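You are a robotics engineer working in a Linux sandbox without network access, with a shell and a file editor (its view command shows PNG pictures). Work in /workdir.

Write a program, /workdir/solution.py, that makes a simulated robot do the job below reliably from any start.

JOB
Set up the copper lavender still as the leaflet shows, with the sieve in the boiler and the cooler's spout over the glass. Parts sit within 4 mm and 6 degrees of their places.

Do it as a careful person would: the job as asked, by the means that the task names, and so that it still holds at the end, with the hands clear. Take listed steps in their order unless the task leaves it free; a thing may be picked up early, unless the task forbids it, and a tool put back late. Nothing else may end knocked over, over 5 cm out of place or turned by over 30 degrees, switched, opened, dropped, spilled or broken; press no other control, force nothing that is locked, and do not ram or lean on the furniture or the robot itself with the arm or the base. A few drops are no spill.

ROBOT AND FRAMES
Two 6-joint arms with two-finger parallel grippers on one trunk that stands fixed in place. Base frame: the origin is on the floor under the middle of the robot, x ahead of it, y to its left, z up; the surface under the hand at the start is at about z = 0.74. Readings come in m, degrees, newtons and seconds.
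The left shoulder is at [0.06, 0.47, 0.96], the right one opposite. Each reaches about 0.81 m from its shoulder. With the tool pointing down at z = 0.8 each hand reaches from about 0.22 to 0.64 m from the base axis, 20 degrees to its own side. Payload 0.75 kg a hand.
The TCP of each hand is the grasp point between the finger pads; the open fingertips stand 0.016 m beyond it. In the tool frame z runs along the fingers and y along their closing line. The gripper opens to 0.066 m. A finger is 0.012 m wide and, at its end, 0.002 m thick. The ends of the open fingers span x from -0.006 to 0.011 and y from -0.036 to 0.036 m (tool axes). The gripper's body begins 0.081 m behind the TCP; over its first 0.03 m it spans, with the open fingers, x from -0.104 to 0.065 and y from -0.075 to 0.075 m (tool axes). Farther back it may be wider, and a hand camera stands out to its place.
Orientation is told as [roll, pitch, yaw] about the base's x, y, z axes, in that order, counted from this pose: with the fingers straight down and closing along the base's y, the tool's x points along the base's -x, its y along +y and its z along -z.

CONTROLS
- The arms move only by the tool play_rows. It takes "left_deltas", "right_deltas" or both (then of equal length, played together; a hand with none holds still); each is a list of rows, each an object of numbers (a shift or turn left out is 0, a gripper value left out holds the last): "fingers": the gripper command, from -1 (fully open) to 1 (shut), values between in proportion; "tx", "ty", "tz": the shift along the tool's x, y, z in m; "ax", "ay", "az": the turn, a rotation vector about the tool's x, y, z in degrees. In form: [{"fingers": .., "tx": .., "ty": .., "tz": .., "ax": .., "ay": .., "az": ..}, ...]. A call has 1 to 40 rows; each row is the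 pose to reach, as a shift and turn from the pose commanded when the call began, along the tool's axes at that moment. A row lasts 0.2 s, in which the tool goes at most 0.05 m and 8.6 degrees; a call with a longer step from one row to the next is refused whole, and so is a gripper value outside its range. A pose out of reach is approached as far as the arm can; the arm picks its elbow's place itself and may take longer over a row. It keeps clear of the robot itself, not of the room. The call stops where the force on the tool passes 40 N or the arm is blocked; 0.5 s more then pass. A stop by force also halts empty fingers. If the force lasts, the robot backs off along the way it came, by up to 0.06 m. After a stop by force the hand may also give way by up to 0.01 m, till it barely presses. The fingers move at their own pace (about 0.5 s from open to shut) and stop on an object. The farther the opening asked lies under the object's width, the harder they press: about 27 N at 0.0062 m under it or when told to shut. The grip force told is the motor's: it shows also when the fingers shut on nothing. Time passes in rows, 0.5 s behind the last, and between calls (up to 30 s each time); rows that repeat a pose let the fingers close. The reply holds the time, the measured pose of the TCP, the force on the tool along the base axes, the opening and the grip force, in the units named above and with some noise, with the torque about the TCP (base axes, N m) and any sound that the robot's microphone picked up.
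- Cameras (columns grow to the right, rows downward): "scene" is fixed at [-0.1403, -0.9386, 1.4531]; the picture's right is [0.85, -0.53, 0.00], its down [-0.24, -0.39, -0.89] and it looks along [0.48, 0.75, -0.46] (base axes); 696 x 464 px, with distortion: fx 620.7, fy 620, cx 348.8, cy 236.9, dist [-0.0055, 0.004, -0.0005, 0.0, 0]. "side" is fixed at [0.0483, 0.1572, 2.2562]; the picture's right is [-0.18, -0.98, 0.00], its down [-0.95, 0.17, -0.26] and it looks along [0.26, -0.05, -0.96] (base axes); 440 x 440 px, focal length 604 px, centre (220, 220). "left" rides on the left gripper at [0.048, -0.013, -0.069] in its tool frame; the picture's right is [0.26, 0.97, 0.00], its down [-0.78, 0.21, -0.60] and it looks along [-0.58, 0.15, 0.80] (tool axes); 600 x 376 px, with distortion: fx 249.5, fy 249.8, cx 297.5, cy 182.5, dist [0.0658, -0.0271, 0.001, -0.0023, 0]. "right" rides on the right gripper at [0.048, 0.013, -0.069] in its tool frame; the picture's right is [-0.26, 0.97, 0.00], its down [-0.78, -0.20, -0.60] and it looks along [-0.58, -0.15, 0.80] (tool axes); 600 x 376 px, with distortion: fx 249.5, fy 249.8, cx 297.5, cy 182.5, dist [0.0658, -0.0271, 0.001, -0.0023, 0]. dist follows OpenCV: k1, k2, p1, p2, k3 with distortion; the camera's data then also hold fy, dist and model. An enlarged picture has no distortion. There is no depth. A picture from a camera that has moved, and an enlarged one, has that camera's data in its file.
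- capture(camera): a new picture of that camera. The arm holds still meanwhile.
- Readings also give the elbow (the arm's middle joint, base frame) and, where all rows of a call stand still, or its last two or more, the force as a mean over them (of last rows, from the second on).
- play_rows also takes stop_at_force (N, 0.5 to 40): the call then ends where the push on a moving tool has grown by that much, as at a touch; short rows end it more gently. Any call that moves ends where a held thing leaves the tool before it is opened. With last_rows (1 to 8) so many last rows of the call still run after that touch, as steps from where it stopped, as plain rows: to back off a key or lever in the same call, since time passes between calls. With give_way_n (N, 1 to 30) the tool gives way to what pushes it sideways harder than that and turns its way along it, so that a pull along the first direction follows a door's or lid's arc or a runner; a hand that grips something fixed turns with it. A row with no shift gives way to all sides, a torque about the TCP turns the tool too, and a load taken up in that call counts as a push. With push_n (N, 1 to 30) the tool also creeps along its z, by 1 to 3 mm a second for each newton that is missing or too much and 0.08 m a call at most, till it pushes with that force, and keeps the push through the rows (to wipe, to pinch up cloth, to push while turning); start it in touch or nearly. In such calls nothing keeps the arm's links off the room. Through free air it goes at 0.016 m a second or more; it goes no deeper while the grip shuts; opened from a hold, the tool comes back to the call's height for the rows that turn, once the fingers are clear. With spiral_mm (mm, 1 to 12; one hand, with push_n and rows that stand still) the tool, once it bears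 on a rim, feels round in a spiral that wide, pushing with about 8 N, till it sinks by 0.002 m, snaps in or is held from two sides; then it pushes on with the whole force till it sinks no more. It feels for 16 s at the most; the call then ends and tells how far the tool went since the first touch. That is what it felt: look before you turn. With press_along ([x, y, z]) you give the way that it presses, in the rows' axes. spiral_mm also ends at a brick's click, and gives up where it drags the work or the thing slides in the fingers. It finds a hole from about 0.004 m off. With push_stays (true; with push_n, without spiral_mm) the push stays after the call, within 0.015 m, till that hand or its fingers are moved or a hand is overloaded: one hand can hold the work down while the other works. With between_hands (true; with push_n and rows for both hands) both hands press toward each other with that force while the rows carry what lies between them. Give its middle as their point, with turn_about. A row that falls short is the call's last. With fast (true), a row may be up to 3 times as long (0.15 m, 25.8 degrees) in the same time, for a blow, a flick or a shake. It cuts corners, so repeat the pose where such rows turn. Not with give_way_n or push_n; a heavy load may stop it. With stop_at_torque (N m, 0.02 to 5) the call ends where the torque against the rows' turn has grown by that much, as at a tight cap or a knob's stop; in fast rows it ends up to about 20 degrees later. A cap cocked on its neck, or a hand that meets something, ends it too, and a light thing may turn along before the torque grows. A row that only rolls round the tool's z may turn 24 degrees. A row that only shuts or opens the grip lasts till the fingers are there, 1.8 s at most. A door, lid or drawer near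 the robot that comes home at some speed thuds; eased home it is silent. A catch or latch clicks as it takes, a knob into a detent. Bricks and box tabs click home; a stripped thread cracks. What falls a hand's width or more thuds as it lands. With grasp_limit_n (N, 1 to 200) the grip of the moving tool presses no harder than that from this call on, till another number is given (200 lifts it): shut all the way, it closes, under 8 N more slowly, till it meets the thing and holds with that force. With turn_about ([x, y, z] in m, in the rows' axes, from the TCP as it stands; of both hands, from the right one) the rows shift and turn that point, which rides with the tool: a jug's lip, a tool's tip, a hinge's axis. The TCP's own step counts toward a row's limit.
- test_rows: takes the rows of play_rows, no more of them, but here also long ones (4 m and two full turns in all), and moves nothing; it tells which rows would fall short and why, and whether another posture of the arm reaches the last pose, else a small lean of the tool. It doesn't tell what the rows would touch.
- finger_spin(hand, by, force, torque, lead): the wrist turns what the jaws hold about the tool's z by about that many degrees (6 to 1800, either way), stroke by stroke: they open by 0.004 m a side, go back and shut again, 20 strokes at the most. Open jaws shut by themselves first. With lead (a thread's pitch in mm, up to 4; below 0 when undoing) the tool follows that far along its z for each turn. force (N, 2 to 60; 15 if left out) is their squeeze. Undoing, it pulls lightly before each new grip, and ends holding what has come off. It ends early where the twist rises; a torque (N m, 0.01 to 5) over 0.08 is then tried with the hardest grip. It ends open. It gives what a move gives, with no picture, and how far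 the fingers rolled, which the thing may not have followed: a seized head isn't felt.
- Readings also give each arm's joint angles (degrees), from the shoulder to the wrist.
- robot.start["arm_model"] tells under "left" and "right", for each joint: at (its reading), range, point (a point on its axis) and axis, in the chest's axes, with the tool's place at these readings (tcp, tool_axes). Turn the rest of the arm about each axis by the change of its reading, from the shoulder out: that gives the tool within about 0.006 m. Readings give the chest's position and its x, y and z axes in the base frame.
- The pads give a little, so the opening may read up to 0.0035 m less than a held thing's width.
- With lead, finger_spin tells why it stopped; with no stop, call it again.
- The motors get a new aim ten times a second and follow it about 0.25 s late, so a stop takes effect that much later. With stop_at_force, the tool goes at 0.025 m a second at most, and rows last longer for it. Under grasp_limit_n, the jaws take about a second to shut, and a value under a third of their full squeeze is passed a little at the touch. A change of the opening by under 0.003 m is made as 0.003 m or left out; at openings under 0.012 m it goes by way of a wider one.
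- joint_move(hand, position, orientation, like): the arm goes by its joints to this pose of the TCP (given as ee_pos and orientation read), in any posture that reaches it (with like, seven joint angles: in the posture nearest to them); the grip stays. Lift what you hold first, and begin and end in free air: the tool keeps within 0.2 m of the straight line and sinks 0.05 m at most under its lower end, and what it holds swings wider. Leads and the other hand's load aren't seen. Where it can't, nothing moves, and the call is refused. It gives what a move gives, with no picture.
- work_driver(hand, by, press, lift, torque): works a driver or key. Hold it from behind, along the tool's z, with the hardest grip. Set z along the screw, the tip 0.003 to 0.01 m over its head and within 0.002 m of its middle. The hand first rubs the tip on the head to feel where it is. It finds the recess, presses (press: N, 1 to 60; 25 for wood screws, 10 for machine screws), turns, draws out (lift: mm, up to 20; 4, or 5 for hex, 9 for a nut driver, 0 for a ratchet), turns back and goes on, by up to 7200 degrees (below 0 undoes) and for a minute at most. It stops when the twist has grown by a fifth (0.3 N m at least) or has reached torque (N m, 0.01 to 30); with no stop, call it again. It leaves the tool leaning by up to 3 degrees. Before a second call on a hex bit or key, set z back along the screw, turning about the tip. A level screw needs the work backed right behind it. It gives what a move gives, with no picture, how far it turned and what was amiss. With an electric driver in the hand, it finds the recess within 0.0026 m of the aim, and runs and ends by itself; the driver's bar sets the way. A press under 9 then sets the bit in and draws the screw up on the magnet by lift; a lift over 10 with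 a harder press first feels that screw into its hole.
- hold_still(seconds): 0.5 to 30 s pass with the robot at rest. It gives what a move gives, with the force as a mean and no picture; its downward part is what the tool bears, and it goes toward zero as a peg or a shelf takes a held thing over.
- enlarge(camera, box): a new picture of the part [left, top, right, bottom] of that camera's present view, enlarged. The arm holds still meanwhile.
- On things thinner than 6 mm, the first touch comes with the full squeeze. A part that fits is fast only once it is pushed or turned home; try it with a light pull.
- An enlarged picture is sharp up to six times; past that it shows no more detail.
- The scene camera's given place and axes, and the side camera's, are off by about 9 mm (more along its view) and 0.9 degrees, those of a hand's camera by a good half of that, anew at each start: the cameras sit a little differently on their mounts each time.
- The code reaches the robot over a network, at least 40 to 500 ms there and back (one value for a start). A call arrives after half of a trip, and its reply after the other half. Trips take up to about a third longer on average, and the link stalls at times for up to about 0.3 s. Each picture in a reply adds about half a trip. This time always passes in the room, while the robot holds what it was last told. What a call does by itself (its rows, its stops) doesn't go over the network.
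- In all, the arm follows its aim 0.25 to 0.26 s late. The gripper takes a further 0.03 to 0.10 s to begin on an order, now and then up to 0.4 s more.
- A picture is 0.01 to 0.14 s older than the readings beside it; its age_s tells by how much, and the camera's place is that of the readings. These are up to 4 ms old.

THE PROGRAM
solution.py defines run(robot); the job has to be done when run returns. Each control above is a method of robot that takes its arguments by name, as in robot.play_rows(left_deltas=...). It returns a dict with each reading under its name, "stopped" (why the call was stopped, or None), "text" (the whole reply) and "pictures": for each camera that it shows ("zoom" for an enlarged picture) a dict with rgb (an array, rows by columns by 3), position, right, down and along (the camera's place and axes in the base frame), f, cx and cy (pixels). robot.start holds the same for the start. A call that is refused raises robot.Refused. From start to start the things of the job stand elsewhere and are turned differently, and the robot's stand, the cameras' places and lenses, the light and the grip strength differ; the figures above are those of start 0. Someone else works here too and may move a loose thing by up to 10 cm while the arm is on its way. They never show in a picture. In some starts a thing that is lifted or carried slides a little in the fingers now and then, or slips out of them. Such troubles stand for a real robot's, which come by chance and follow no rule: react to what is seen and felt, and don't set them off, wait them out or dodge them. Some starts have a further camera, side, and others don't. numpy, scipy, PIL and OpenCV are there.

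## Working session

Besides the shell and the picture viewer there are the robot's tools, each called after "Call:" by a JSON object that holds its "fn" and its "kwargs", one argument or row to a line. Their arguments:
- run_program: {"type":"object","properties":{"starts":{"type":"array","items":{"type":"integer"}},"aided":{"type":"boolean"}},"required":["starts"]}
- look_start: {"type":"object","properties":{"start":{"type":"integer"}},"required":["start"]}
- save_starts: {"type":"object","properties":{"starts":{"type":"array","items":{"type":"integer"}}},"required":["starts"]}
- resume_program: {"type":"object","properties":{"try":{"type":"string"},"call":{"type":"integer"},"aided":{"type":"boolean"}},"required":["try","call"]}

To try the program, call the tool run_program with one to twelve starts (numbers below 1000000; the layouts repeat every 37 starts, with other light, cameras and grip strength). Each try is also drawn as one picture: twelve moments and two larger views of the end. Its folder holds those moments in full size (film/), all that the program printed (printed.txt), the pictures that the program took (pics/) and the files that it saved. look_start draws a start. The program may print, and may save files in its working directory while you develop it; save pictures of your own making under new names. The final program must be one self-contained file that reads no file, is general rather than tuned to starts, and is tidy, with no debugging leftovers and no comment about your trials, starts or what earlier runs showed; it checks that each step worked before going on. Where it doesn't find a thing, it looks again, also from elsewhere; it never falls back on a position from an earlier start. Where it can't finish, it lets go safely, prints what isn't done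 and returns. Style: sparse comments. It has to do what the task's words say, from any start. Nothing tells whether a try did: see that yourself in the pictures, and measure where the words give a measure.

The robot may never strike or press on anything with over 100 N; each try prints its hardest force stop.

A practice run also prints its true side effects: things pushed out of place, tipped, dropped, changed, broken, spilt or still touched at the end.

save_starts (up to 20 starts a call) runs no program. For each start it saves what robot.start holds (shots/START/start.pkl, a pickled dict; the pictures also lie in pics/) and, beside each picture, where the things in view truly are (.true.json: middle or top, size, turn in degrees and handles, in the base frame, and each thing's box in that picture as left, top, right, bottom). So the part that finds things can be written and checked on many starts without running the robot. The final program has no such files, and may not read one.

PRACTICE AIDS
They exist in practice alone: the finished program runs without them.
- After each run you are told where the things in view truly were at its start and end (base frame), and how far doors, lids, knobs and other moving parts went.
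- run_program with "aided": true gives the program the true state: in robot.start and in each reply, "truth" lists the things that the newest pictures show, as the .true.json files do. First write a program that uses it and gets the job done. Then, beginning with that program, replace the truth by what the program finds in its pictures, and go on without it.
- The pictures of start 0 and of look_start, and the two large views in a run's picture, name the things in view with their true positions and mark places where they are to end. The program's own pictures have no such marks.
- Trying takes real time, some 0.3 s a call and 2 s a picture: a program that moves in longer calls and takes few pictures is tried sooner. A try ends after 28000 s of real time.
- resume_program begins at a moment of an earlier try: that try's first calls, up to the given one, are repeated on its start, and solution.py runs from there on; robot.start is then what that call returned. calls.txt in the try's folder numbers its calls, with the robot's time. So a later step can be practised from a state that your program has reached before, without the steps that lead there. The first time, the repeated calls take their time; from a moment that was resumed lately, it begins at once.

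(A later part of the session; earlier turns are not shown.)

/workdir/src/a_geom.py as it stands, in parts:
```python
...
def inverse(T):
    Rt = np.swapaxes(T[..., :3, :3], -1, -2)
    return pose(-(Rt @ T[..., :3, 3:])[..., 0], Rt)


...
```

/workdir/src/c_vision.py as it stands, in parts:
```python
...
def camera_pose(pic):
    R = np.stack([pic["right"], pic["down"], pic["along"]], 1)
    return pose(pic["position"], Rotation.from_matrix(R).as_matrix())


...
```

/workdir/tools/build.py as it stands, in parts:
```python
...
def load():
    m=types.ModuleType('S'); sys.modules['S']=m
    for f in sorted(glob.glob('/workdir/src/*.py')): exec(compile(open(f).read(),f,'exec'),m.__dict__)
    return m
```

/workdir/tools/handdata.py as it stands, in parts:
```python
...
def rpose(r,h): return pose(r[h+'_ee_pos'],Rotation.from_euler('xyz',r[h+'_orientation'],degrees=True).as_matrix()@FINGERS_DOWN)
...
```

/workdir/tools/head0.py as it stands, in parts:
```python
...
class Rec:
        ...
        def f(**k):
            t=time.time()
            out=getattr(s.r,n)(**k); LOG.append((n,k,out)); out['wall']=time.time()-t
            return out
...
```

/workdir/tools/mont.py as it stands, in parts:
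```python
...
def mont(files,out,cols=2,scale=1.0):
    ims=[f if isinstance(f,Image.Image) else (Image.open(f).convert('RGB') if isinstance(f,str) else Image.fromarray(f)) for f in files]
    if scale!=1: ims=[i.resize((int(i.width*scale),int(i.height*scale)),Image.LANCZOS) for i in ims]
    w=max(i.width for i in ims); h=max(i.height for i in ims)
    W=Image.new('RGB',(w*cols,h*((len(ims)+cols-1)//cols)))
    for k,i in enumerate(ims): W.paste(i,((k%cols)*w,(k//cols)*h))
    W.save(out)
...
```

```bash
cd /workdir; for f in dev truth mont head0 zooms modelfit handdata errmodel spec2 spec3 m2 build; do echo "#### $f"; cat tools/$f.py; done; cat solution.py
```

```text
#### dev
import sys,pickle,time,glob,os
sys.path.insert(0,'/workdir/tools')
import build; S=build.load()
from S import *
from truth import truth,start
from mont import mont
np.set_printoptions(precision=4,suppress=True,linewidth=170)
def overlay(view,edges,scale=2,crop=None,label=None):
    im=cv2.resize(view.rgb,None,fx=scale,fy=scale,interpolation=cv2.INTER_CUBIC)
    for e in edges:
        if e.view is not view or not e.count: continue
        for uv,s in zip(e.uv,e.support()):
            c=(0,255,0) if s>0.35 else ((0,255,255) if s>0.12 else (0,0,255))
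            cv2.circle(im,tuple(np.round(((uv+0.5)*scale-0.5)*16).astype(int)),14,c,-1,cv2.LINE_AA,4)
    if crop is not None:
        uv=np.concatenate([e.uv for e in edges if e.view is view and e.count and (crop is True or e.body is crop)])
        c=(uv.max(0)+uv.min(0))/2*scale; h=(uv.max(0)-uv.min(0)).max()*scale*0.56+6
        im=cv2.warpAffine(im,np.array([[2*h/440,0,c[0]-h],[0,2*h/440,c[1]-h]]),(440,440),flags=cv2.INTER_LINEAR|cv2.WARP_INVERSE_MAP)
    if label: cv2.putText(im,label,(4,16),0,0.5,(0,0,0),3); cv2.putText(im,label,(4,16),0,0.5,(255,255,255),1)
    return im
def ray(view,uv):
    xy=cv2.undistortPoints(np.array([[uv]],float),np.array([[view.f[0],0,view.c[0]],[0,view.f[1],view.c[1]],[0,0,1]]),view.dist)[0,0]
    W=view.frame.world(); return W[:3,3],unit(W[:3,:3]@np.r_[xy,1])
def on_z(view,uv,z):
    o,d=ray(view,uv); return o+d*(z-o[2])/d[2]
def tri(*pairs):
    A=np.zeros((3,3));b=np.zeros(3)
    for v,uv in pairs:
        o,d=ray(v,uv); M=np.eye(3)-np.outer(d,d); A+=M; b+=M@o
    return np.linalg.solve(A,b)
def rectify(view,T,u0,u1,v0,v1,ppm=6,grid=10):
    """plane spanned by T's x (right) and z (up), mm"""
    us=np.arange(u0,u1,1/ppm); vs=np.arange(v1,v0,-1/ppm); U,V=np.meshgrid(us,vs)
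    uv=view.project(carry(T,np.stack([U,0*U,V],-1).reshape(-1,3)*MM)).reshape(U.shape+(2,)).astype(np.float32)
    im=cv2.remap(view.rgb,uv,None,cv2.INTER_CUBIC); g=im.copy()
    for u in range(int(np.ceil(u0/grid))*grid,u1,grid): x=int((u-u0)*ppm); cv2.line(g,(x,0),(x,9999),(0,0,255),1); cv2.putText(im,str(u),(x+2,12),0,.4,(0,0,255),1);cv2.putText(g,str(u),(x+2,12),0,.4,(0,0,255),1)
    for v in range(int(np.ceil(v0/grid))*grid,v1,grid): y=int((v1-v)*ppm); cv2.line(g,(0,y),(9999,y),(0,0,255),1); cv2.putText(im,str(v),(2,y-2),0,.4,(0,0,255),1);cv2.putText(g,str(v),(2,y-2),0,.4,(0,0,255),1)
    return cv2.addWeighted(im,.55,g,.45,0)
#### truth
import json,glob,pickle,numpy as np
def truth(s):
    d={}
    for c in ['side','scene','left','right']:
        try: j=json.load(open(f'/workdir/shots/{s}/pics/000_{c}.true.json'))
        except Exception: continue
        for t in j['things']: d.setdefault(t['name'],t)
    return d
def start(s): return pickle.load(open(f'/workdir/shots/{s}/start.pkl','rb'))
#### mont
import sys
from PIL import Image
def mont(files,out,cols=2,scale=1.0):
    ims=[f if isinstance(f,Image.Image) else (Image.open(f).convert('RGB') if isinstance(f,str) else Image.fromarray(f)) for f in files]
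    if scale!=1: ims=[i.resize((int(i.width*scale),int(i.height*scale)),Image.LANCZOS) for i in ims]
    w=max(i.width for i in ims); h=max(i.height for i in ims)
    W=Image.new('RGB',(w*cols,h*((len(ims)+cols-1)//cols)))
    for k,i in enumerate(ims): W.paste(i,((k%cols)*w,(k//cols)*h))
    W.save(out)
if __name__=='__main__':
    mont(sys.argv[4:],sys.argv[1],int(sys.argv[2]),float(sys.argv[3]))
#### head0
import pickle, time
import numpy as np
from scipy.spatial.transform import Rotation as Ro
np.set_printoptions(precision=4,suppress=True,linewidth=150)
DOWN=np.diag([-1.,1,-1])
def rot(v): return Ro.from_rotvec(v).as_matrix()
def tool(az,tilt,spin=0):
    return Ro.from_euler('ZYZ',[az,-tilt,spin],degrees=True).as_matrix()@DOWN
def rpy(R): return Ro.from_matrix(R@DOWN).as_euler('xyz',degrees=True).tolist()
def pose(r,h): return np.array(r[h+'_ee_pos']),Ro.from_euler('xyz',r[h+'_orientation'],degrees=True).as_matrix()@DOWN
LOG=[]
class Rec:
    def __init__(s,r): s.r=r; s.start=r.start; s.Refused=r.Refused; LOG.append(('start',{},r.start))
    def __getattr__(s,n):
        def f(**k):
            t=time.time()
            out=getattr(s.r,n)(**k); LOG.append((n,k,out)); out['wall']=time.time()-t
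            return out
        return f
def save(): pickle.dump(LOG,open('log.pkl','wb'))
#### zooms
import pickle,numpy as np,cv2,sys
sys.path.insert(0,'/workdir/tools')
from mont import mont
from truth import truth
def zooms(s):
    L=pickle.load(open(f'/workdir/runs/005_start{s}/log.pkl','rb')); out={}
    for n,k,r in L:
        if n=='enlarge': out[k['camera'],r['name']]=r['pictures']['zoom']
        if n=='capture': out[k['camera'],'full']=r['pictures'][k['camera']]
    return out
def project(p,X):
    d=np.array(X)-p['position']; z=d@p['along']
    return p['cx']+p['f']*(d@p['right'])/z, p['cy']+p['f']*(d@p['down'])/z, z
if __name__=='__main__':
    ims=[]
    for s,c,n in [(8,'scene','spirit burner'),(19,'scene','spirit burner'),(8,'scene','sieve'),(19,'scene','sieve'),(8,'scene','boiler'),(19,'scene','boiler'),(15,'scene','boiler'),(0,'side','boiler'),(8,'scene','column'),(15,'scene','column'),(2,'scene','column'),(2,'side','column'),(8,'scene','onion head'),(27,'scene','onion head'),(27,'side','onion head'),(2,'side','onion head'),(19,'scene','thermometer'),(15,'scene','thermometer'),(27,'scene','thermometer'),(19,'scene','collecting glass')]:
        p=zooms(s)[c,n]; t=truth(s)[n]; u,v,z=project(p,t['centre']); h=(max(t['size'])*0.6+0.018)*p['f']/z
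        M=np.array([[2*h/400,0,u-h],[0,2*h/400,v-h]])
        ims.append(cv2.warpAffine(p['rgb'],M,(400,400),flags=cv2.INTER_CUBIC|cv2.WARP_INVERSE_MAP))
    mont(ims,'view/a.png',4)
#### modelfit
from dev import *
from zooms import zooms
import copy,pprint
def slab(x,y,z,c,step):
    return Hull([(i*(x-a),j*(y-b),h) for i in(-1,1) for j in(-1,1) for a,b,h in [(c,0,0),(0,c,0),(c,0,z-c),(0,c,z-c),(c,c,z)]],step=step)
def bend(c,r,a0,a1): return [(c[0]+r*math.cos(a),0,c[1]+r*math.sin(a)) for a in np.linspace(a0,a1,7)*DEG]
def make(n,s):
    if n=='cooler': return Shape(Turned(s['p']),Pipe([(r,0,z) for r,z in s['s']],s['r'][0]))
    if n=='coil':
        R,r,z0,pitch,turns=s['h']; t=np.linspace(0,turns,150); return Shape(Turned(s['p']),Pipe(np.c_[R*np.cos(2*np.pi*t),HAND*R*np.sin(2*np.pi*t),z0+pitch*t],r))
    if n=='neck':
        L,H,b,r,dz=s['t']; return Shape(Pipe([(0,0,13)]+bend((b,H-b),b,180,90)+bend((L-b,H-b),b,90,0)+[(L,0,dz+13)],r),Turned(s['c']),Turned(s['c'],(L,0,dz)),Turned(s['s'],(s['x'][0],0,0)))
    if n=='stand':
        a=s['a']; r0,z0,r1,r,an=s['l']; A=(a[0],a[1],0)
        return Shape(slab(*s['b'],3),Turned(s['r1'],A),Turned(s['t'],A),Turned(s['d'],(a[2],a[3],0)),Turned(s['r2'],(a[4],a[5],0)),
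            *[Pipe([(a[0]+q*math.cos(w*DEG),a[1]+q*math.sin(w*DEG),z) for q,z in[(r0,z0),(r1,16)]],r) for w in(0,an,-an)])
    if n=='board':
        a=s['a']; return Shape(slab(*s['b'],6),Turned(s['p1'],(a[0],a[1],0)),Turned(s['p2'],(a[2],a[3],0)),Turned(s['p3'],(a[4],a[5],0)))
    return Shape(Turned(s['p']))
HAND=1
NAMES={'spirit burner':'burner','boiler':'boiler','sieve':'sieve','column':'column','onion head':'onion','cooler':'cooler','cooling coil':'coil','thermometer':'thermometer','collecting glass':'glass','swan neck':'neck','still stand':'stand','lavender still board':'board'}
HEIGHT=dict(burner=34,boiler=64,sieve=34,column=46,onion=60,cooler=72,coil=94,thermometer=26,glass=48)
def true_bodies(s,SH):
    """upright bodies only get exact poses; tilted ones are guessed"""
    T=truth(s); B={}; nk=T['swan neck']['centre']; c=np.array([round(nk[0]-0.0375,2),nk[1]+0.29])
    B['stand']=Body('stand',SH['stand'],pose([*c,0.752])); B['board']=Body('board',SH['board'],pose([c[0]-0.01,c[1],0.74]))
    B['neck']=Body('neck',SH['neck'],pose([c[0]-0.03,c[1]-0.29,0.754]),cov=spread(.5,.3))
    for N,t in T.items():
        n=NAMES.get(N)
        if n not in HEIGHT: continue
        R=turn(EZ*t['yaw']*DEG); p=np.array(t['centre']); 
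        if n=='cooler': R=R@turn(-EZ*np.pi/2)
        if t['tilt']==180: R=turn(EX*np.pi)
        mid=np.array([12.5 if n=='cooler' else 0,0,HEIGHT[n]/2])*MM
        b=Body(n,SH[n],pose(p-R@mid,R),cov=spread(.3,.02,.5 if n in('cooler','coil') else .01,.02)); b.tilt=t['tilt']; b.mid=mid; b.true=p; B[n]=b
    return B
def setup(SH,starts=(0,2,8,15,19,27)):
    out=[]
    for s in starts:
        B=true_bodies(s,SH); Z=zooms(s); cams={}; V={}
        up=[b for b in B.values() if getattr(b,'tilt',0) in(0,180)]
        for c in['scene','side']:
            cams[c]=cam=Frame(camera_pose(Z[c,'full']),cov=spread(8,0.7))
            for N,n in NAMES.items():
                if (c,N) in Z: V[c,n]=View(Z[c,N],cam)
            fit([View(Z[c,'full'],cam)],up,[cam]); cam.cov=cam.cov*9+spread(2,.1)
            fit([V[c,'board'],V[c,'stand']],up,[cam]); cam.cov=cam.cov*9+spread(1,.05)
            fit([V[c,n] for n in('board','stand','neck','boiler','burner','onion') if (c,n) in V],up,[cam]); cam.cov=spread(8,0.7)
        for n,b in B.items():
            vs=[V[c,n] for c in cams if (c,n) in V]; best=None
            if getattr(b,'tilt',0) not in(0,180): opts=[turn(EZ*a*DEG)@turn(EY*b.tilt*DEG) for a in range(0,360,10)]; cov=spread(1,1,5)
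            elif n=='coil': opts=[turn(EZ*a*DEG) for a in range(0,360,30)]; cov=spread(.3,.02,15,.02)
            else: continue
            for R in opts:
                b.T=pose(b.true-R@b.mid,R); b.cov=cov; a=agreement(fit(vs,[b],[b],up,rounds=2))[0]
                if best is None or a>best[0]: best=(a,b.T)
            b.T=best[1]; b.cov=spread(1,2,10) if b.tilt else spread(.3,.02,10,.02)
            if n=='coil' and b.tilt==0: print(s,'coil yaw',turn_of(b.T)[2]/DEG,truth(s)['cooling coil']['yaw'],best[0])
        out.append((s,B,cams,V))
    return out
def show(data,items,out='/workdir/view/a.png',cols=4):
    ims=[]
    for s0,c,n in items:
        s,B,cams,V=[d for d in data if d[0]==s0][0]
        E=[Edges(V[c,n],B[n],list(B.values()),4,5)]; ims.append(overlay(V[c,n],E,2,True,f'{s} {c} {n} {agreement(E)[0]:.2f}'))
    mont(ims,out,cols)
def flat(x,path=()):
    if isinstance(x,dict): return [p for k in x for p in flat(x[k],path+(k,))]
    if isinstance(x,(list,tuple)):
        return [p for k in range(len(x)) for p in flat(x[k],path+(k,)) if not(isinstance(x,tuple) and k==2)]
    return [(path,x)]
def put(x,path,v):
    if not path: return v
    if isinstance(x,dict): return {k:(put(x[k],path[1:],v) if k==path[0] else x[k]) for k in x}
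    return type(x)(put(e,path[1:],v) if k==path[0] else e for k,e in enumerate(x))
def groups(spec,fixed=()):
    """tie equal neighbouring radii / heights of a profile"""
    F=dict(flat(spec)); G=[]; seen=set()
    for p,v in F.items():
        if p in seen or v==0 or p in fixed: continue
        g=[p]
        if len(p)==3:
            m=len(spec[p[0]])
            for sg in(1,-1):
                k=p[1]
                while True:
                    k=(k+sg)%m; q=(p[0],k,p[2])
                    if F[q]!=v or q in g: break
                    g.append(q)
        seen|=set(g)
        if not any(q in fixed for q in g): G.append(g)
    return G,F
def points(sh,eye): return np.concatenate([s.outline(eye)[0] for s in sh.solids if s.drawn])
def refine(n,spec,obs,width,sig=1.0,fixed=(),mk=None):
    """obs: list of (views, body, others)"""
    mk=mk or make
    G,F=groups(spec,fixed); sh=mk(n,spec); alt=[]
    for g in G:
        for eps in(1e-3,-1e-3):
            s2=spec
            for p in g: s2=put(s2,p,F[p]+eps)
            a=mk(n,s2)
            if len(points(a,np.ones(3)))==len(points(sh,np.ones(3))): break
        alt.append((a,eps))
    rows=[]; nb=len(obs); K=len(G)
    for i,(vs,b,others) in enumerate(obs):
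        b.shape=sh
        for v in vs:
            e=Edges(v,b,others,int(3*width)+2,2.5)
            if not e.count: continue
            W=b.world(); eye=carry(inverse(W),v.eye()); P0=points(sh,eye)[e.index]
            J=np.zeros((e.count,K+6*nb))
            for k,(a,eps) in enumerate(alt):
                P1=points(a,eye)
                if len(P1)==len(points(sh,eye)) : J[:,k]=(((P1[e.index]-P0)@W[:3,:3].T)*e.G).sum(1)/eps
            if b.cov is not None: J[:,K+6*i:K+6*i+6]=e.slopes([b])
            rows.append((J,e.strength,e.offset))
    J,st,off=[np.concatenate(x) for x in zip(*rows)]
    info=np.eye(K+6*nb)/sig**2
    for i,(vs,b,o) in enumerate(obs):
        if b.cov is not None: info[K+6*i:K+6*i+6,K+6*i:K+6*i+6]=np.linalg.inv(b.cov)
    d=np.zeros(len(info))
    for w in [width,width,width,(width+1)/2,(width+1)/2,1,1,1]:
        p=st*np.exp(-.5*((off-(J@d)[:,None])/w)**2); p/=(p.sum(1)+.15)[:,None]*4*w
        H=info+J.T@(J*p.sum(1)[:,None]); d=np.linalg.solve(H,J.T@(p*off).sum(1))
    for k,g in enumerate(G):
        for p in g: spec=put(spec,p,round(float(F[p]+d[k]),2))
    sh=mk(n,spec)
    for i,(vs,b,o) in enumerate(obs):
        b.shape=sh
        if b.cov is not None: b.T=nudged(b.T,d[K+6*i:K+6*i+6],b.pivot)
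    return spec
def obs_of(data,n): return [([V[c,n] for c in cams if (c,n) in V],B[n],list(B.values())) for s,B,cams,V in data if n in B]
def recal(data):
    for s,B,cams,V in data:
        for c,cam in cams.items():
            cam.cov=spread(3,.2); fit([v for (cc,n),v in V.items() if cc==c],list(B.values()),[cam],wide=False,rounds=2)
def savespec(SPEC,f='/workdir/tools/spec1.py'): open(f,'w').write('SPEC='+pprint.pformat(SPEC,width=220,sort_dicts=False,compact=True))
#### handdata
from modelfit import *
def rpose(r,h): return pose(r[h+'_ee_pos'],Rotation.from_euler('xyz',r[h+'_orientation'],degrees=True).as_matrix()@FINGERS_DOWN)
def rough_fingers(w): return Shape(*[Hull([(x,s*(w*500+y),z) for x,y,z in[(-6,-2,19),(7,-2,19),(-6,5,19),(7,5,19),(-18,-2,-60),(18,-2,-60),(-18,55,-50),(18,55,-50)]],drawn=False) for s in(-1,1)])
def load_hand(s,SH,B=None,poses=None):
    L=pickle.load(open(f'/workdir/runs/006_start{s}/log.pkl','rb')); B=B or true_bodies(s,SH); out=[]
    B['coil'].T=pose(B['coil'].T[:3,3],turn(EZ*(truth(s)['cooling coil']['yaw']+26)*DEG))
    for i,(n,k,r) in enumerate(L):
        if n=='capture' and r.get('name') not in(None,'fingers','hand'):
            h=k['camera']; mount=inverse(rpose(L[0][2],h))@camera_pose(L[0][2]['pictures'][h]); C=camera_pose(r['pictures'][h]); T=C@inverse(mount)
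            cam=Frame(C,cov=spread(8,3),pivot=inverse(mount)[:3,3])
            v=View(r['pictures'][h],cam); z=View(L[i+1][2]['pictures']['zoom'],cam)
            v.screens=z.screens=[Body('f',rough_fingers(.066),inverse(mount),cam)]
            if poses: cam.T=poses[len(out)]
            else:
                fit([v],list(B.values()),[cam]); cam.cov=cam.cov*9+spread(1,.5); fit([v,z],list(B.values()),[cam])
            out.append(dict(h=h,name=NAMES.get(r['name'],r['name']),cam=cam,v=v,z=z,T=T,C=C,mount=mount,q=np.array(L[i-1][2][h+'_joint angles']),cmd=L[i-1][1]))
    return B,out
if __name__=='__main__':
    from spec2 import SPEC
    SH={n:make(n,s) for n,s in SPEC.items()}; P={}
< truncated lines 264-499 >
...0] / 2 > 1e-6:
                k = int(norm(e[i]) / MM / step + 0.3)
                walls += [(i, (j + 0.5) / k, side) for j in range(k) for side in (-1, 1)]
        self.rings, self.walls = np.array(rings), np.array(walls).reshape(-1, 3)
        self.table = None

    def lift(self, rz, phi):
        return np.c_[rz[:, 0] * np.cos(phi), rz[:, 0] * np.sin(phi), rz[:, 1]]

    def outline(self, eye):
        eye = eye - self.at
        i, phi, sharp = self.rings[:, 0].astype(int), self.rings[:, 1], self.rings[:, 2] > 0
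        P = self.lift(self.a[i], phi)
        n1, n2 = self.lift(self.n[i - 1], phi), self.lift(self.n[i], phi)
        f1, f2 = ((eye - P) * n1).sum(1) > 0, ((eye - P) * n2).sum(1) > 0
        convex = (self.n[i - 1] * self.e[i]).sum(1) < 0
        rim = (f1 != f2) & convex
        ok = rim | (f1 & f2 & sharp)
        D = np.c_[-np.sin(phi), np.cos(phi), 0 * phi]
        j = self.walls[:, 0].astype(int)
        rz, n = self.a[j] + self.walls[:, 1:2] * self.e[j], self.n[j]
        c = (n[:, 0] * rz[:, 0] - n[:, 1] * (eye[2] - rz[:, 1])) / (n[:, 0] * math.hypot(*eye[:2]) + 1e-12)
        psi = math.atan2(eye[1], eye[0]) + self.walls[:, 2] * np.arccos(np.clip(c, -1, 1))
        seen = (np.abs(c) < 0.97) & (n[:, 0] > 0)
        return (np.r_[P, self.lift(rz, psi)] + self.at, np.r_[D, unit(self.lift(self.e[j], psi))],
                np.r_[unit(n1 + n2), self.lift(n, psi)], np.r_[rim, seen], np.r_[ok, seen])

    def blocks(self, P, eye):
        o, d = P - self.at, eye - P
        nr, nz = self.n[:, 0] + 1e-4 * (self.n[:, 0] == 0), self.n[:, 1]
        g = (nr * self.a[:, 0] + nz * self.a[:, 1]) - np.outer(o[:, 2], nz)
        h = np.outer(d[:, 2], nz)
        A = np.outer((d[:, :2] ** 2).sum(1), nr ** 2) - h * h
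        B = np.outer((o[:, :2] * d[:, :2]).sum(1), nr ** 2) + g * h
        C = np.outer((o[:, :2] ** 2).sum(1), nr ** 2) - g * g
        disc = B * B - A * C
        root, hit = np.sqrt(np.maximum(disc, 0)), False
        for sign in (-1, 1):
            t = (-B + sign * root) / (A + 1e-30)
            r, z = (g - h * t) / nr, o[:, 2:] + d[:, 2:] * t
            s = ((r - self.a[:, 0]) * self.e[:, 0] + (z - self.a[:, 1]) * self.e[:, 1]) / (self.e ** 2).sum(1)
            hit = hit | ((disc > 0) & (t > 0) & (t < 1) & (s >= 0) & (s <= 1) & (r > 1e-6))
        return hit.any(1)

    def distance(self, P):
        cell, pad = 0.4 * MM, 60 * MM
        low = self.a[:, 1].min() - pad
        if self.table is None:
            r, z = np.meshgrid(np.arange(0, self.a[:, 0].max() + pad, cell),
                               np.arange(low, self.a[:, 1].max() + pad, cell), indexing="ij")
            gap, inside = np.full(r.shape, 1.0), np.zeros(r.shape, bool)
            for (r0, z0), (er, ez) in zip(self.a, self.e):
                if r0 + er / 2 > 1e-6:
                    s = np.clip(((r - r0) * er + (z - z0) * ez) / (er * er + ez * ez), 0, 1)
                    gap = np.minimum(gap, np.hypot(r - r0 - s * er, z - z0 - s * ez))
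                    inside ^= ((z0 > z) != (z0 + ez > z)) & (r < r0 + er * (z - z0) / (ez or 1))
            self.table = np.where(inside, -gap, gap)
        Q = P - self.at
        i = np.minimum(np.hypot(Q[:, 0], Q[:, 1]) / cell + 0.5, self.table.shape[0] - 1)
        j = np.clip((Q[:, 2] - low) / cell + 0.5, 0, self.table.shape[1] - 1)
        return self.table[i.astype(int), j.astype(int)]

    def skin(self, step):
        rz = np.concatenate([a + np.outer(np.arange(k) / k, e) for a, e in zip(self.a, self.e)
                             for k in [int(norm(e) / step) + 1] if a[0] + e[0] / 2 > 1e-6])
        counts = (2 * math.pi * rz[:, 0] / step).astype(int) + 1
        phi = np.concatenate([2 * math.pi * np.arange(k) / k for k in counts])
        return self.lift(np.repeat(rz, counts, 0), phi) + self.at


class Pipe:
    """A round tube along a line of points (mm)."""

    def __init__(self, points, r, paint=None, drawn=True, step=1.5):
        points = np.array(points, float)
        s = np.r_[0, np.cumsum(norm(np.diff(points, axis=0)))]
        at = np.linspace(0, s[-1], int(round(s[-1] / step / 2)) * 2 + 1)
        self.line = np.stack([np.interp(at, s, c) for c in points.T], 1) * MM
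        self.along = unit(np.gradient(self.line, axis=0))
        self.r, self.paint, self.drawn = r * MM, paint, drawn
        self.beads = self.line[::max(1, int(0.7 * r / step))]
        self.centre = (self.line.max(0) + self.line.min(0)) / 2
        self.radius = norm(self.line - self.centre).max() + self.r

    def outline(self, eye):
        v = eye - self.line
        across = v - self.along * (v * self.along).sum(1, keepdims=True)
        c = np.minimum(self.r / norm(across), 1)[:, None]
        side = unit(np.cross(self.along, across)) * np.sqrt(1 - c * c)
        N = np.r_[unit(across) * c + side, unit(across) * c - side]
        ok = np.tile(norm(across) > 0.4 * norm(v), 2)
        return np.tile(self.line, (2, 1)) + self.r * N, np.tile(self.along, (2, 1)), N, ok, ok

    def blocks(self, P, eye):
        d, b = unit(P - eye), self.beads - eye
        t = d @ b.T
        return (((b * b).sum(1) - t * t < self.r ** 2) & (t > 0) & (t < norm(P - eye)[:, None])).any(1)

    def distance(self, P):
        d2 = (P * P).sum(1)[:, None] - 2 * P @ self.beads.T + (self.beads ** 2).sum(1)
        return np.sqrt(np.maximum(d2.min(1), 0)) - self.r

    def skin(self, step):
        k = max(1, int(step / norm(self.line[1] - self.line[0])))
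        line, along = self.line[::k], self.along[::k]
        u = unit(np.cross(along, unit([0.31, 0.83, 0.46])))
        v = np.cross(along, u)
        return np.concatenate([line + self.r * (u * math.cos(a) + v * math.sin(a))
                               for a in np.arange(0, 360, 60) * DEG])


class Hull:
    """The convex hull of some corners (mm)."""

    def __init__(self, corners, paint=None, drawn=True, step=3.0):
        self.corners = V = np.array(corners, float) * MM
        self.paint, self.drawn = paint, drawn
        hull = ConvexHull(V)
        self.faces = hull.simplices
        self.planes = np.unique(hull.equations.round(7), axis=0)
        self.centre = (V.max(0) + V.min(0)) / 2
        self.radius = norm(V - self.centre).max()
        rows = []
        for f, others in enumerate(hull.neighbors if drawn else []):
            for k, g in enumerate(others):
                n1, n2 = hull.equations[f, :3], hull.equations[g, :3]
                if f < g and n1 @ n2 < 0.999:
                    a, b = V[np.delete(hull.simplices[f], k)]
                    m = int(norm(b - a) / MM / step) + 1
                    rows += [np.r_[a + (b - a) * (j + 0.5) / m, unit(b - a), n1, n2] for j in range(m)]
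        self.edges = np.array(rows).reshape(-1, 4, 3).transpose(1, 0, 2)

    def outline(self, eye):
        P, D, n1, n2 = self.edges
        f1, f2 = ((eye - P) * n1).sum(1) > 0, ((eye - P) * n2).sum(1) > 0
        return P, D, unit(n1 + n2), f1 != f2, (f1 != f2) | (f1 & f2 & ((n1 * n2).sum(1) < 0.8))

    def blocks(self, P, eye):
        g = P @ self.planes[:, :3].T + self.planes[:, 3]
        h = (eye - P) @ self.planes[:, :3].T + 1e-15
        t = -g / h
        enter, leave = np.where(h < 0, t, 0).max(1), np.where(h > 0, t, 1).min(1)
        return np.maximum(enter, 0) < np.minimum(leave, 1)

    def distance(self, P):
        return (P @ self.planes[:, :3].T + self.planes[:, 3]).max(1)

    def skin(self, step):
        out = []
        for a, b, c in self.corners[self.faces]:
            k = int(max(norm(b - a), norm(c - a), norm(c - b)) / step * 2) + 1
            i, j = np.nonzero(np.add.outer(np.arange(k + 1), np.arange(k + 1)) <= k)
            out.append(a + np.outer(i / k, b - a) + np.outer(j / k, c - a))
        return np.r_[self.corners, thinned(np.concatenate(out), step)]


def box(xs, ys, zs, **kw):
    return Hull([(x, y, z) for x in xs for y in ys for z in zs], **kw)


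def thinned(P, step):
    return P[np.unique(np.round(P / step).astype(int), axis=0, return_index=True)[1]]


class Shape:
    def __init__(self, *solids):
        self.solids = solids
        lo = np.min([s.centre - s.radius for s in solids], 0)
        hi = np.max([s.centre + s.radius for s in solids], 0)
        self.centre = (lo + hi) / 2
        self.radius = max(norm(s.centre - self.centre) + s.radius for s in solids)
        self.skins = {}

    def blocks(self, P, eye):
        out = np.zeros(len(P), bool)
        d = P - eye
        length = norm(d)
        for s in self.solids:
            c = s.centre - eye
            t = np.clip(d @ c / length ** 2, 0, 1)
            near = (norm(d * t[:, None] - c) < s.radius) & ~out
            if near.any():
                out[near] = s.blocks(P[near], eye)
        return out

    def distance(self, P, far=0.05):
        out = np.full(len(P), far)
        for s in self.solids:
            near = ((P - s.centre) ** 2).sum(1) < (s.radius + far) ** 2
            if near.any():
                out[near] = np.minimum(out[near], s.distance(P[near]))
        return out

    def skin(self, step):
        if step not in self.skins:
            self.skins[step] = np.concatenate([s.skin(step) for s in self.solids])
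        return self.skins[step]
# ---------------------------------------------------------------- arm kinematics
# Joint vectors leave out the reading's idle third joint and count the left arm's rolls like the right's.

UPPER_ARM = np.array([0.0595, 0, 0.3])
FOREARM, WRIST_TO_TCP = 0.3, 0.1997
JOINT_LOW = np.array([-170, -100, 22, -168, -100, -170]) * DEG
JOINT_HIGH = np.array([170, 67, 170, 168, 121, 170]) * DEG
FINGERS_DOWN = np.diag([-1.0, 1.0, -1.0])


def about(axis, a):
    a = np.asarray(a, float)
    i, j = (axis + 1) % 3, (axis + 2) % 3
    R = np.zeros(a.shape + (3, 3))
    R[..., axis, axis] = 1
    R[..., i, i] = R[..., j, j] = np.cos(a)
    R[..., j, i], R[..., i, j] = np.sin(a), -np.sin(a)
    return R


def links(shoulder, q):
    """Elbow, wrist and tool pose at the joints q."""
    R = about(2, q[..., 0]) @ about(1, q[..., 1])
    elbow = shoulder + R @ UPPER_ARM
    R = R @ about(1, q[..., 2])
    wrist = elbow + R[..., 2] * FOREARM
    R = R @ about(2, q[..., 3]) @ about(1, q[..., 4]) @ about(2, q[..., 5])
    return elbow, wrist, pose(wrist + R[..., 2] * WRIST_TO_TCP, R)


def joints_for(shoulder, T, flip=False):
    """Joints for the tool poses T and whether they are within reach; flip takes the wrist's other branch."""
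    w = T[..., :3, 3] - WRIST_TO_TCP * T[..., :3, 2] - shoulder
    upper, lean = norm(UPPER_ARM), math.atan2(UPPER_ARM[0], UPPER_ARM[2])
    c = ((w * w).sum(-1) - upper ** 2 - FOREARM ** 2) / (2 * upper * FOREARM)
    bend = np.arccos(np.clip(c, -1, 1))
    q1 = np.arctan2(w[..., 1], w[..., 0])
    q2 = (np.arctan2(norm(w[..., :2]), w[..., 2]) - lean
          - np.arctan2(FOREARM * np.sin(bend), upper + FOREARM * np.cos(bend)))
    M = np.swapaxes(about(2, q1) @ about(1, q2 + lean + bend), -1, -2) @ T[..., :3, :3]
    s = np.where(flip, -1.0, 1.0)
    q = np.stack([q1, q2, lean + bend, np.arctan2(s * M[..., 1, 2], s * M[..., 0, 2]),
                  s * np.arccos(np.clip(M[..., 2, 2], -1, 1)), np.arctan2(s * M[..., 2, 1], -s * M[..., 2, 0])], -1)
    return q, ((q > JOINT_LOW) & (q < JOINT_HIGH)).all(-1)


def hand_turn(heading, tilt, spin=0.0):
    """Tool axes with the fingers leaning from straight down towards `heading`."""
    return about(2, heading) @ about(1, -np.asarray(tilt)) @ about(2, spin) @ FINGERS_DOWN
SH={'left':np.array([.06,.47,.96]),'right':np.array([.06,-.47,.96])}
def project(p,X):
    d=np.array(X)-p['position']; z=d@p['along']
    return p['cx']+p['f']*(d@p['right'])/z, p['cy']+p['f']*(d@p['down'])/z, z
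def run(robot):
    robot=Rec(robot); rng=np.random.default_rng(int(robot.start['left_ee_pos'][0]*1e4))
    try:
        st=robot.start
        T={t['name']:t for t in st['truth']}
        park={'left':dict(position=[0.30,0.62,1.1],orientation=rpy(tool(30,0))),'right':dict(position=[0.30,-0.62,1.1],orientation=rpy(tool(-30,0)))}
        for h in park: robot.joint_move(hand=h,**park[h])
        for t in robot.capture(camera='side')['truth']: T[t['name']]=t
        c=np.array(T['still stand']['centre']); nk=np.array(T['swan neck']['centre'])
        for h in park:
            for f in [-0.5,0,0.5,1,-1]:
                robot.play_rows(**{h+'_deltas':[{'fingers':f}]}); r=robot.capture(camera=h); r['name']='fingers'
            cam=np.array([.048,-.013 if h=='left' else .013,-.07]); al=np.array([-.577,.153 if h=='left' else -.153,.802])
            tg=[('stand',c+[.018,.065,0],.06),('stand',c+[.018,-.07,.01],.05),('stand',c+[-.04,-.07,-.025],.035)]*2
            if h=='right': tg+=[('neck',nk+[0,0,0],.09),('neck',nk+[.05,0,.025],.04),('neck',nk+[-.06,0,-.02],.05)]*2
            for n in (['cooler','cooling coil','collecting glass','thermometer']*2 if h=='right' else ['boiler','sieve','spirit burner','onion head']):
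                tg.append((n,np.array(T[n]['centre']),max(T[n]['size'])*.6))
            for n,X,rad in tg:
                for k in range(2000):
                    az=math.atan2(*(X-SH[h])[1::-1])+rng.uniform(-.9,.9)
                    R=hand_turn(az,rng.uniform(0,55)*DEG,rng.uniform(-.6,.6)+rng.choice([0,0,2.6,-2.6]))
                    d=unit(al+np.array([.78,0,.6])*rng.uniform(0.15,.4))
                    p=X-R@(cam+d*rng.uniform(.17,.3)); P=pose(p,R); q,ok=joints_for(SH[h],P)
                    low=carry(P,np.array([[0,.04,.02],[0,-.04,.02],[.07,.08,-.07],[.07,-.08,-.07],[-.11,.08,-.08],[-.11,-.08,-.08]]))
                    if ok and q[4]>.25 and low[:,2].min()>0.93 and low[:,0].max()<0.68 and p[0]>.22: break
                else: continue
                try: robot.joint_move(hand=h,position=p.tolist(),orientation=rpy(R),like=(np.insert(q,2,0)/DEG*([-1,1,1,1,-1,1,-1] if h=='left' else 1)).tolist())
                except robot.Refused as e: print(e); continue
                r=robot.capture(camera=h); r['name']=n; pic=r['pictures'][h]
                u,v,z=project(pic,X); hh=min(370,max(70,(2*rad+.03)*250/z)); w=hh*600/376
                u=np.clip(u,w/2,600-w/2); v=np.clip(v,hh/2,376-hh/2)
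                r=robot.enlarge(camera=h,box=[int(u-w/2),int(v-hh/2),int(u+w/2),int(v+hh/2)]); r['name']=n
            robot.joint_move(hand=h,**park[h])
        # the hands look at each other
        robot.joint_move(hand='right',position=[0.40,-0.12,1.0],orientation=rpy(tool(46,55)))
        for sp in [-45,0,45,90,135]:
            robot.joint_move(hand='left',position=[0.47,0.16,0.98],orientation=rpy(tool(0,0,sp)))
            r=robot.capture(camera='right'); r['name']='hand'
            for cam in ['scene','side']:
                p=st['pictures'][cam]; H,W=p['rgb'].shape[:2]; u,v,z=project(p,[.47,.16,1.05]); hh=.28*p['f']/z; w=hh*W/H
                u=np.clip(u,w/2,W-w/2); v=np.clip(v,hh/2,H-hh/2)
                r=robot.enlarge(camera=cam,box=[int(u-w/2),int(v-hh/2),int(u+w/2),int(v+hh/2)]); r['name']='hand'
    finally: save()
```

View /workdir/start0/pics/000_scene.png

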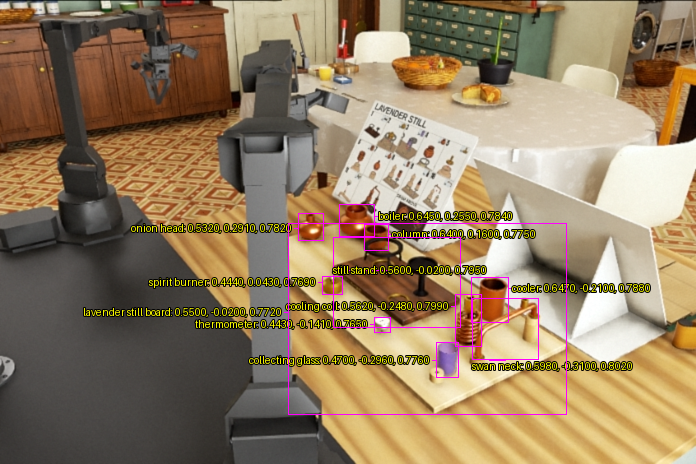

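```bash
cd /workdir; for f in errmodel spec2 spec3 build; do echo "#### $f"; cat tools/$f.py; done
```

```text
#### errmodel
from handdata import *
from spec2 import SPEC
SH={n:make(n,s) for n,s in SPEC.items()}; P=pickle.load(open(sys.argv[1] if len(sys.argv)>1 else 'hp.pkl','rb'))
SHO={'left':np.array([.06,.47,.96]),'right':np.array([.06,-.47,.96])}
def jac(sh,q,pt):
    R1=about(2,q[0]); R2=R1@about(1,q[1]); R3=R2@about(1,q[2]); R4=R3@about(2,q[3]); R5=R4@about(1,q[4]); e,w,T=links(sh,q)
    ax=[EZ,R1[:,1],R1[:,1],R3[:,2],R4[:,1],R5[:,2]]; o=[sh,sh,e,w,w,w]
    return np.array([np.r_[np.cross(a,pt-p),a] for a,p in zip(ax,o)]).T,ax,o,e,w,T
def feats(o,kind):
    sh=SHO[o['h']]; q,_=joints_for(sh,o['T']); pt=o['T'][:3,3]; J,ax,org,e,w,T=jac(sh,q,pt); R=T[:3,:3]; c=o['C'][:3,3]
    cols=[J]
    cols.append(np.r_[R,np.zeros((3,3))]); cols.append(np.array([np.r_[np.cross(a,pt-c),a] for a in R.T]).T)
    sig=[[3*DEG]*6,[.004]*3,[.5*DEG]*3]
    if 'base' in kind: cols.append(np.r_[np.eye(3),np.zeros((3,3))]); cols.append(np.array([np.r_[np.cross(a,pt-sh),a] for a in np.eye(3)]).T); sig+=[[.01]*3,[1*DEG]*3]
    if 'sag' in kind:
        ms=[((sh+e)/2,.8,1),((e+w)/2,.7,2),(w+.07*R[:,2],.9,4)]
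        tau=[sum(np.cross(p-org[k],-9.8*m*EZ)@ax[k] for p,m,j in ms if j>=k) for k in range(6)]
        cols.append((J*tau)[:,1:5]); sig.append([.3*DEG,.5*DEG,1*DEG,1*DEG])
    if 'gain' in kind: cols.append(J*(q-np.array([0,.5,1.2,0,1.1,0]))); sig.append([.01]*6)
    if 'len' in kind: cols.append(np.array([np.r_[v,0,0,0] for v in(e-sh,w-e)]).T); sig.append([.005]*2)
    return np.concatenate(cols,1),np.concatenate(sig)
for s in(0,12,5):
    B,out=load_hand(s,SH,poses=P[s])
    for h in SHO:
        O=[o for o in out if o['h']==h]; y=np.concatenate([difference(o['cam'].T@inverse(o['mount']),o['T']) for o in O])
        for kind in['','sag','base sag','sag gain','base sag gain len']:
            A=np.concatenate([feats(o,kind)[0] for o in O]); sig=feats(O[0],kind)[1]; w0=np.tile([1/.0007]*3+[1/(.2*DEG)]*3,len(O)); w=w0
            for it in range(5):
                x=np.linalg.solve((A.T*w**2)@A+np.diag(sig**-2.),(A.T*w**2)@y); r=(y-A@x); w=w0/np.sqrt(1+np.repeat(((r*w0).reshape(-1,6)**2).mean(1),6)/4)
            r=r.reshape(-1,6)
            print(s,h[0],len(O),f'{kind:18s} med {np.median(norm(r[:,:3]))*1000:.2f} mm {np.median(norm(r[:,3:]))/DEG:.2f} deg max {norm(r[:,:3]).max()*1000:.1f} {norm(r[:,3:]).max()/DEG:.1f}',*([(x[:6]/DEG).round(1),(x[6:9]*1000).round(1),(x[9:12]/DEG).round(1),(x[12:]/sig[12:]).round(1)] if kind in('sag','base sag') else []))
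#### spec2
SPEC = dict(
 burner=dict(p=[(0,0),(20,0),(21,1),(21,18),(16,23),(6,23),(5,28),(2.7,28),(2.2,34),(0,34)]),
 sieve=dict(p=[(0,0),(21.6,0),(23,1),(23,3),(3,3),(3,19),(5,19),(6.5,20.5),(6.5,32.5,0),(5,34),(0,34)]),
 boiler=dict(p=[(0,0),(31,0),(33,2),(33,4),(40,7,0),(43.7,14,0),(43.7,27,0),(40,38,0),(28,46),(28,64),(25.7,64),(24.2,62.5),(24.2,50),(18,50),(18,47,0),(30,30,0),(30,5,0),(0,5)]),
 column=dict(p=[(21.6,0),(22,0),(23.5,1.5),(23.5,8),(28,8),(28,24),(28.6,27,0),(28,30),(28,46),(25.7,46),(24.2,44.5),(24.2,8.1),(21.6,8.1)]),
 onion=dict(p=[(0,8.2),(21.6,8.2),(21.6,0),(22,0),(23.5,1.5),(23.5,8),(28,8),(28,11.2,0),(31.1,18.3,0),(31.1,26.4,0),(25.2,35.8,0),(14.7,42,0),(11,44.3),(11,60),(8.7,60),(6.7,58),(6.7,44),(0,44)]),
 cooler=dict(p=[(0,0),(24.6,0),(26,1.4),(26,69),(26.7,70.5,0),(26,72),(24.2,72),(22.7,70.5),(22.7,4),(0,4)], s=[(24,16),(43,14),(48,9),(50,2)], r=[2.5]),
 glass=dict(p=[(0,0),(17,0),(18,1),(18,48),(15,48),(15,4),(0,4)]),
 thermometer=dict(p=[(0,0),(1,0),(2.5,2.5),(2.5,14),(14,14),(15,15),(15,25,0),(14,26),(0,26)]),
 coil=dict(p=[(0,0),(20,0),(21.5,1.5),(21.5,4),(3.8,4),(3.8,66),(8,66,0),(11,71,0),(11,78),(11,94),(8.7,94),(6.7,92),(6.7,78),(0,78)], h=[18.7,2.6,7.8,8.66,5.9]),
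 neck=dict(t=[135,74,12,6,38], c=[(0,0),(4.5,0),(6,1.5),(6,12),(9,12),(9,15),(0,15)], s=[(0,79),(6.5,79),(6.5,96),(4.7,96),(3.2,94.5),(3.2,81),(0,81)], x=[108]),
 stand=dict(b=[75,130,16,1], a=[18,65,18,-70,-40,-70], r1=[(21.7,16),(26,16),(26,20),(23.2,20),(21.7,18.5)], r2=[(18.7,16),(23,16),(23,20),(20.2,20),(18.7,18.5)],
    t=[(33.7,62),(44,62),(44,68),(35.2,68),(33.7,66.5)], l=[42,62,50,2.7,110], d=[(0,16),(16,16),(7,24),(6.8,24.1),(6.8,76),(31,76),(31,87),(28.2,87),(26.7,85.5),(26.7,81),(0,81)]),
 board=dict(b=[160,340,12,.6], a=[-20,-290,115,-290,-110,-286], p1=[(0,12),(13,12),(13,26),(0,26)], p2=[(0,12),(13,12),(13,64),(0,64)], p3=[(0,12),(12,12),(12,28),(4,28),(3,27),(3,14),(0,14)]),
)
#### spec3
SPEC={'burner': {'p': [(0, 0), (20.0, 0), (20.96, 0.88), (20.96, 17.98), (15.98, 23.05), (6.0, 23.05), (5.04, 28.09), (2.85, 28.09), (2.2, 34.09), (0, 34.09)]},
 'sieve': {'p': [(0, 0), (21.64, 0), (22.9, 2.35), (22.9, 2.46), (2.89, 2.46), (2.89, 19.0), (5.0, 19.0), (6.47, 20.6), (6.47, 31.64, 0), (5.04, 33.67), (0, 33.67)]},
 'boiler': {'p': [(0, 0), (31.11, 0), (33.0, 2.0), (33.0, 4.0), (40.28, 6.78, 0), (43.51, 12.59, 0), (43.51, 26.85, 0), (40.11, 38.22, 0), (27.95, 46.43), (27.95, 64.38), (25.44, 64.38), (24.01, 62.59), (24.01, 50.3),
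                  (17.94, 50.3), (17.94, 49.77, 0), (30.0, 30.0, 0), (30.0, 5.0, 0), (0, 5.0)]},
 'column': {'p': [(21.5, 0), (21.2, 0), (23.32, 1.96), (23.32, 8.08), (27.81, 8.08), (27.81, 23.89), (28.3, 26.83, 0), (27.86, 29.98), (27.86, 46.17), (25.39, 46.17), (24.11, 44.33), (24.11, 8.32), (21.5, 8.32)]},
 'onion': {'p': [(0, 8.2), (21.6, 8.2), (21.6, 0), (22.02, 0), (23.49, 1.32), (23.49, 7.73), (27.77, 7.73), (27.77, 11.2, 0), (31.09, 18.36, 0), (31.09, 25.87, 0), (25.2, 35.8, 0), (14.7, 42.0, 0), (10.81, 44.37),
                 (10.81, 60.32), (8.55, 60.32), (6.53, 58.33), (6.53, 44.34), (0, 44.34)]},
 'cooler': {'p': [(0, 0), (24.53, 0), (25.87, 1.33), (25.87, 70.38), (26.93, 70.96, 0), (26.1, 72.24), (23.73, 72.24), (22.58, 70.32), (22.58, 4.12), (0, 4.12)],
            's': [(23.96, 15.68), (43.54, 14.12), (48.03, 9.36), (49.72, 1.92)],
            'r': [2.4]},
 'glass': {'p': [(0, 0), (17.0, 0), (17.99, 2.19), (17.99, 48.12), (14.94, 48.12), (14.94, 4.22), (0, 4.22)]},
 'thermometer': {'p': [(0, 0), (1.0, 0), (2.5, 2.5), (2.5, 14.0), (14.0, 14.0), (14.97, 15.31), (14.97, 24.14, 0), (14.17, 26.17), (0, 26.17)]},
 'coil': {'p': [(0, 0), (20.18, 0), (21.31, 2.09), (21.31, 3.97), (3.84, 3.97), (3.84, 65.44), (8.76, 65.44, 0), (10.83, 68.33, 0), (10.83, 78.75), (10.83, 94.44), (8.49, 94.44), (6.55, 92.09), (6.55, 78.24),
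                (0, 78.24)],
          'h': [18.97, 2.32, 7.42, 8.71, 5.9]},
 'neck': {'t': [135.51, 71.86, 16.88, 5.78, 35.13],
          'c': [(0, 0), (4.5, 0), (6.0, 1.5), (6.0, 13.14), (8.96, 13.14), (8.96, 17.11), (0, 17.11)],
          's': [(0, 78.73), (6.55, 78.73), (6.55, 94.78), (6.24, 94.78), (4.65, 95.43), (4.65, 81.12), (0, 81.12)],
          'x': [106.54]},
 'stand': {'b': [75, 130, 14.15, 0.18],
           'a': [17.95, 65.09, 18.04, -70.01, -40.08, -70.12],
           'r1': [(22.82, 19.47), (25.84, 19.47), (25.84, 19.98), (23.2, 19.98), (22.82, 19.38)],
           'r2': [(18.89, 19.2), (22.77, 19.2), (22.77, 19.98), (20.46, 19.98), (18.89, 17.89)],
           't': [(33.71, 62.56), (43.79, 62.56), (43.79, 68.16), (35.72, 68.16), (33.71, 66.13)],
           'l': [42.18, 62, 49.73, 2.76, 109.98],
           'd': [(0, 16.2), (15.87, 16.2), (6.88, 24.07), (6.77, 23.79), (6.77, 76.04), (30.81, 76.04), (30.81, 87.32), (28.73, 87.32), (26.71, 85.31), (26.71, 80.31), (0, 80.31)]},
 'board': {'b': [160, 340, 12, 0.51],
           'a': [-20.03, -289.83, 115.08, -289.86, -110.23, -285.05],
           'p1': [(0, 12.2), (12.78, 12.2), (12.78, 26.06), (0, 26.06)],
           'p2': [(0, 11.73), (12.82, 11.73), (12.82, 63.86), (0, 63.86)],
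           'p3': [(0, 12.07), (11.8, 12.07), (11.8, 27.83), (3.07, 27.83), (3.07, 27.17), (3.07, 13.81), (0, 13.81)]}}#### build
import glob,types,sys
def source(skip=()):
    return '\n\n'.join(open(f).read() for f in sorted(glob.glob('/workdir/src/*.py')) if not any(k in f for k in skip))
def load():
    m=types.ModuleType('S'); sys.modules['S']=m
    for f in sorted(glob.glob('/workdir/src/*.py')): exec(compile(open(f).read(),f,'exec'),m.__dict__)
    return m
```

```bash
cd /workdir/tools; cat > fing.py <<'E'
from handdata import *
def fingers(s):
    L=pickle.load(open(f'/workdir/runs/006_start{s}/log.pkl','rb')); out=[]
    for i,(n,k,r) in enumerate(L):
        if n=='capture' and r.get('name')=='fingers':
            h=k['camera']; mount=inverse(rpose(L[0][2],h))@camera_pose(L[0][2]['pictures'][h])
            out.append(dict(h=h,w=L[i-1][2][h+'_gripper_width'],pic=r['pictures'][h],mount=mount))
    return out
if __name__=='__main__':
    F=fingers(12); print([(f['h'],f['w']) for f in F])
    g=lambda im:(255*(im/255.)**.6).astype(np.uint8)
    mont([g(F[i]['pic']['rgb']) for i in(4,1,3,6)],'../view/a.png',2,1.5)
E
python fing.py
```

```text
[('left', 0.0499), ('left', 0.033), ('left', 0.017), ('left', 0.0), ('left', 0.0659), ('right', 0.0499), ('right', 0.033), ('right', 0.017), ('right', 0.0), ('right', 0.0656)]
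```

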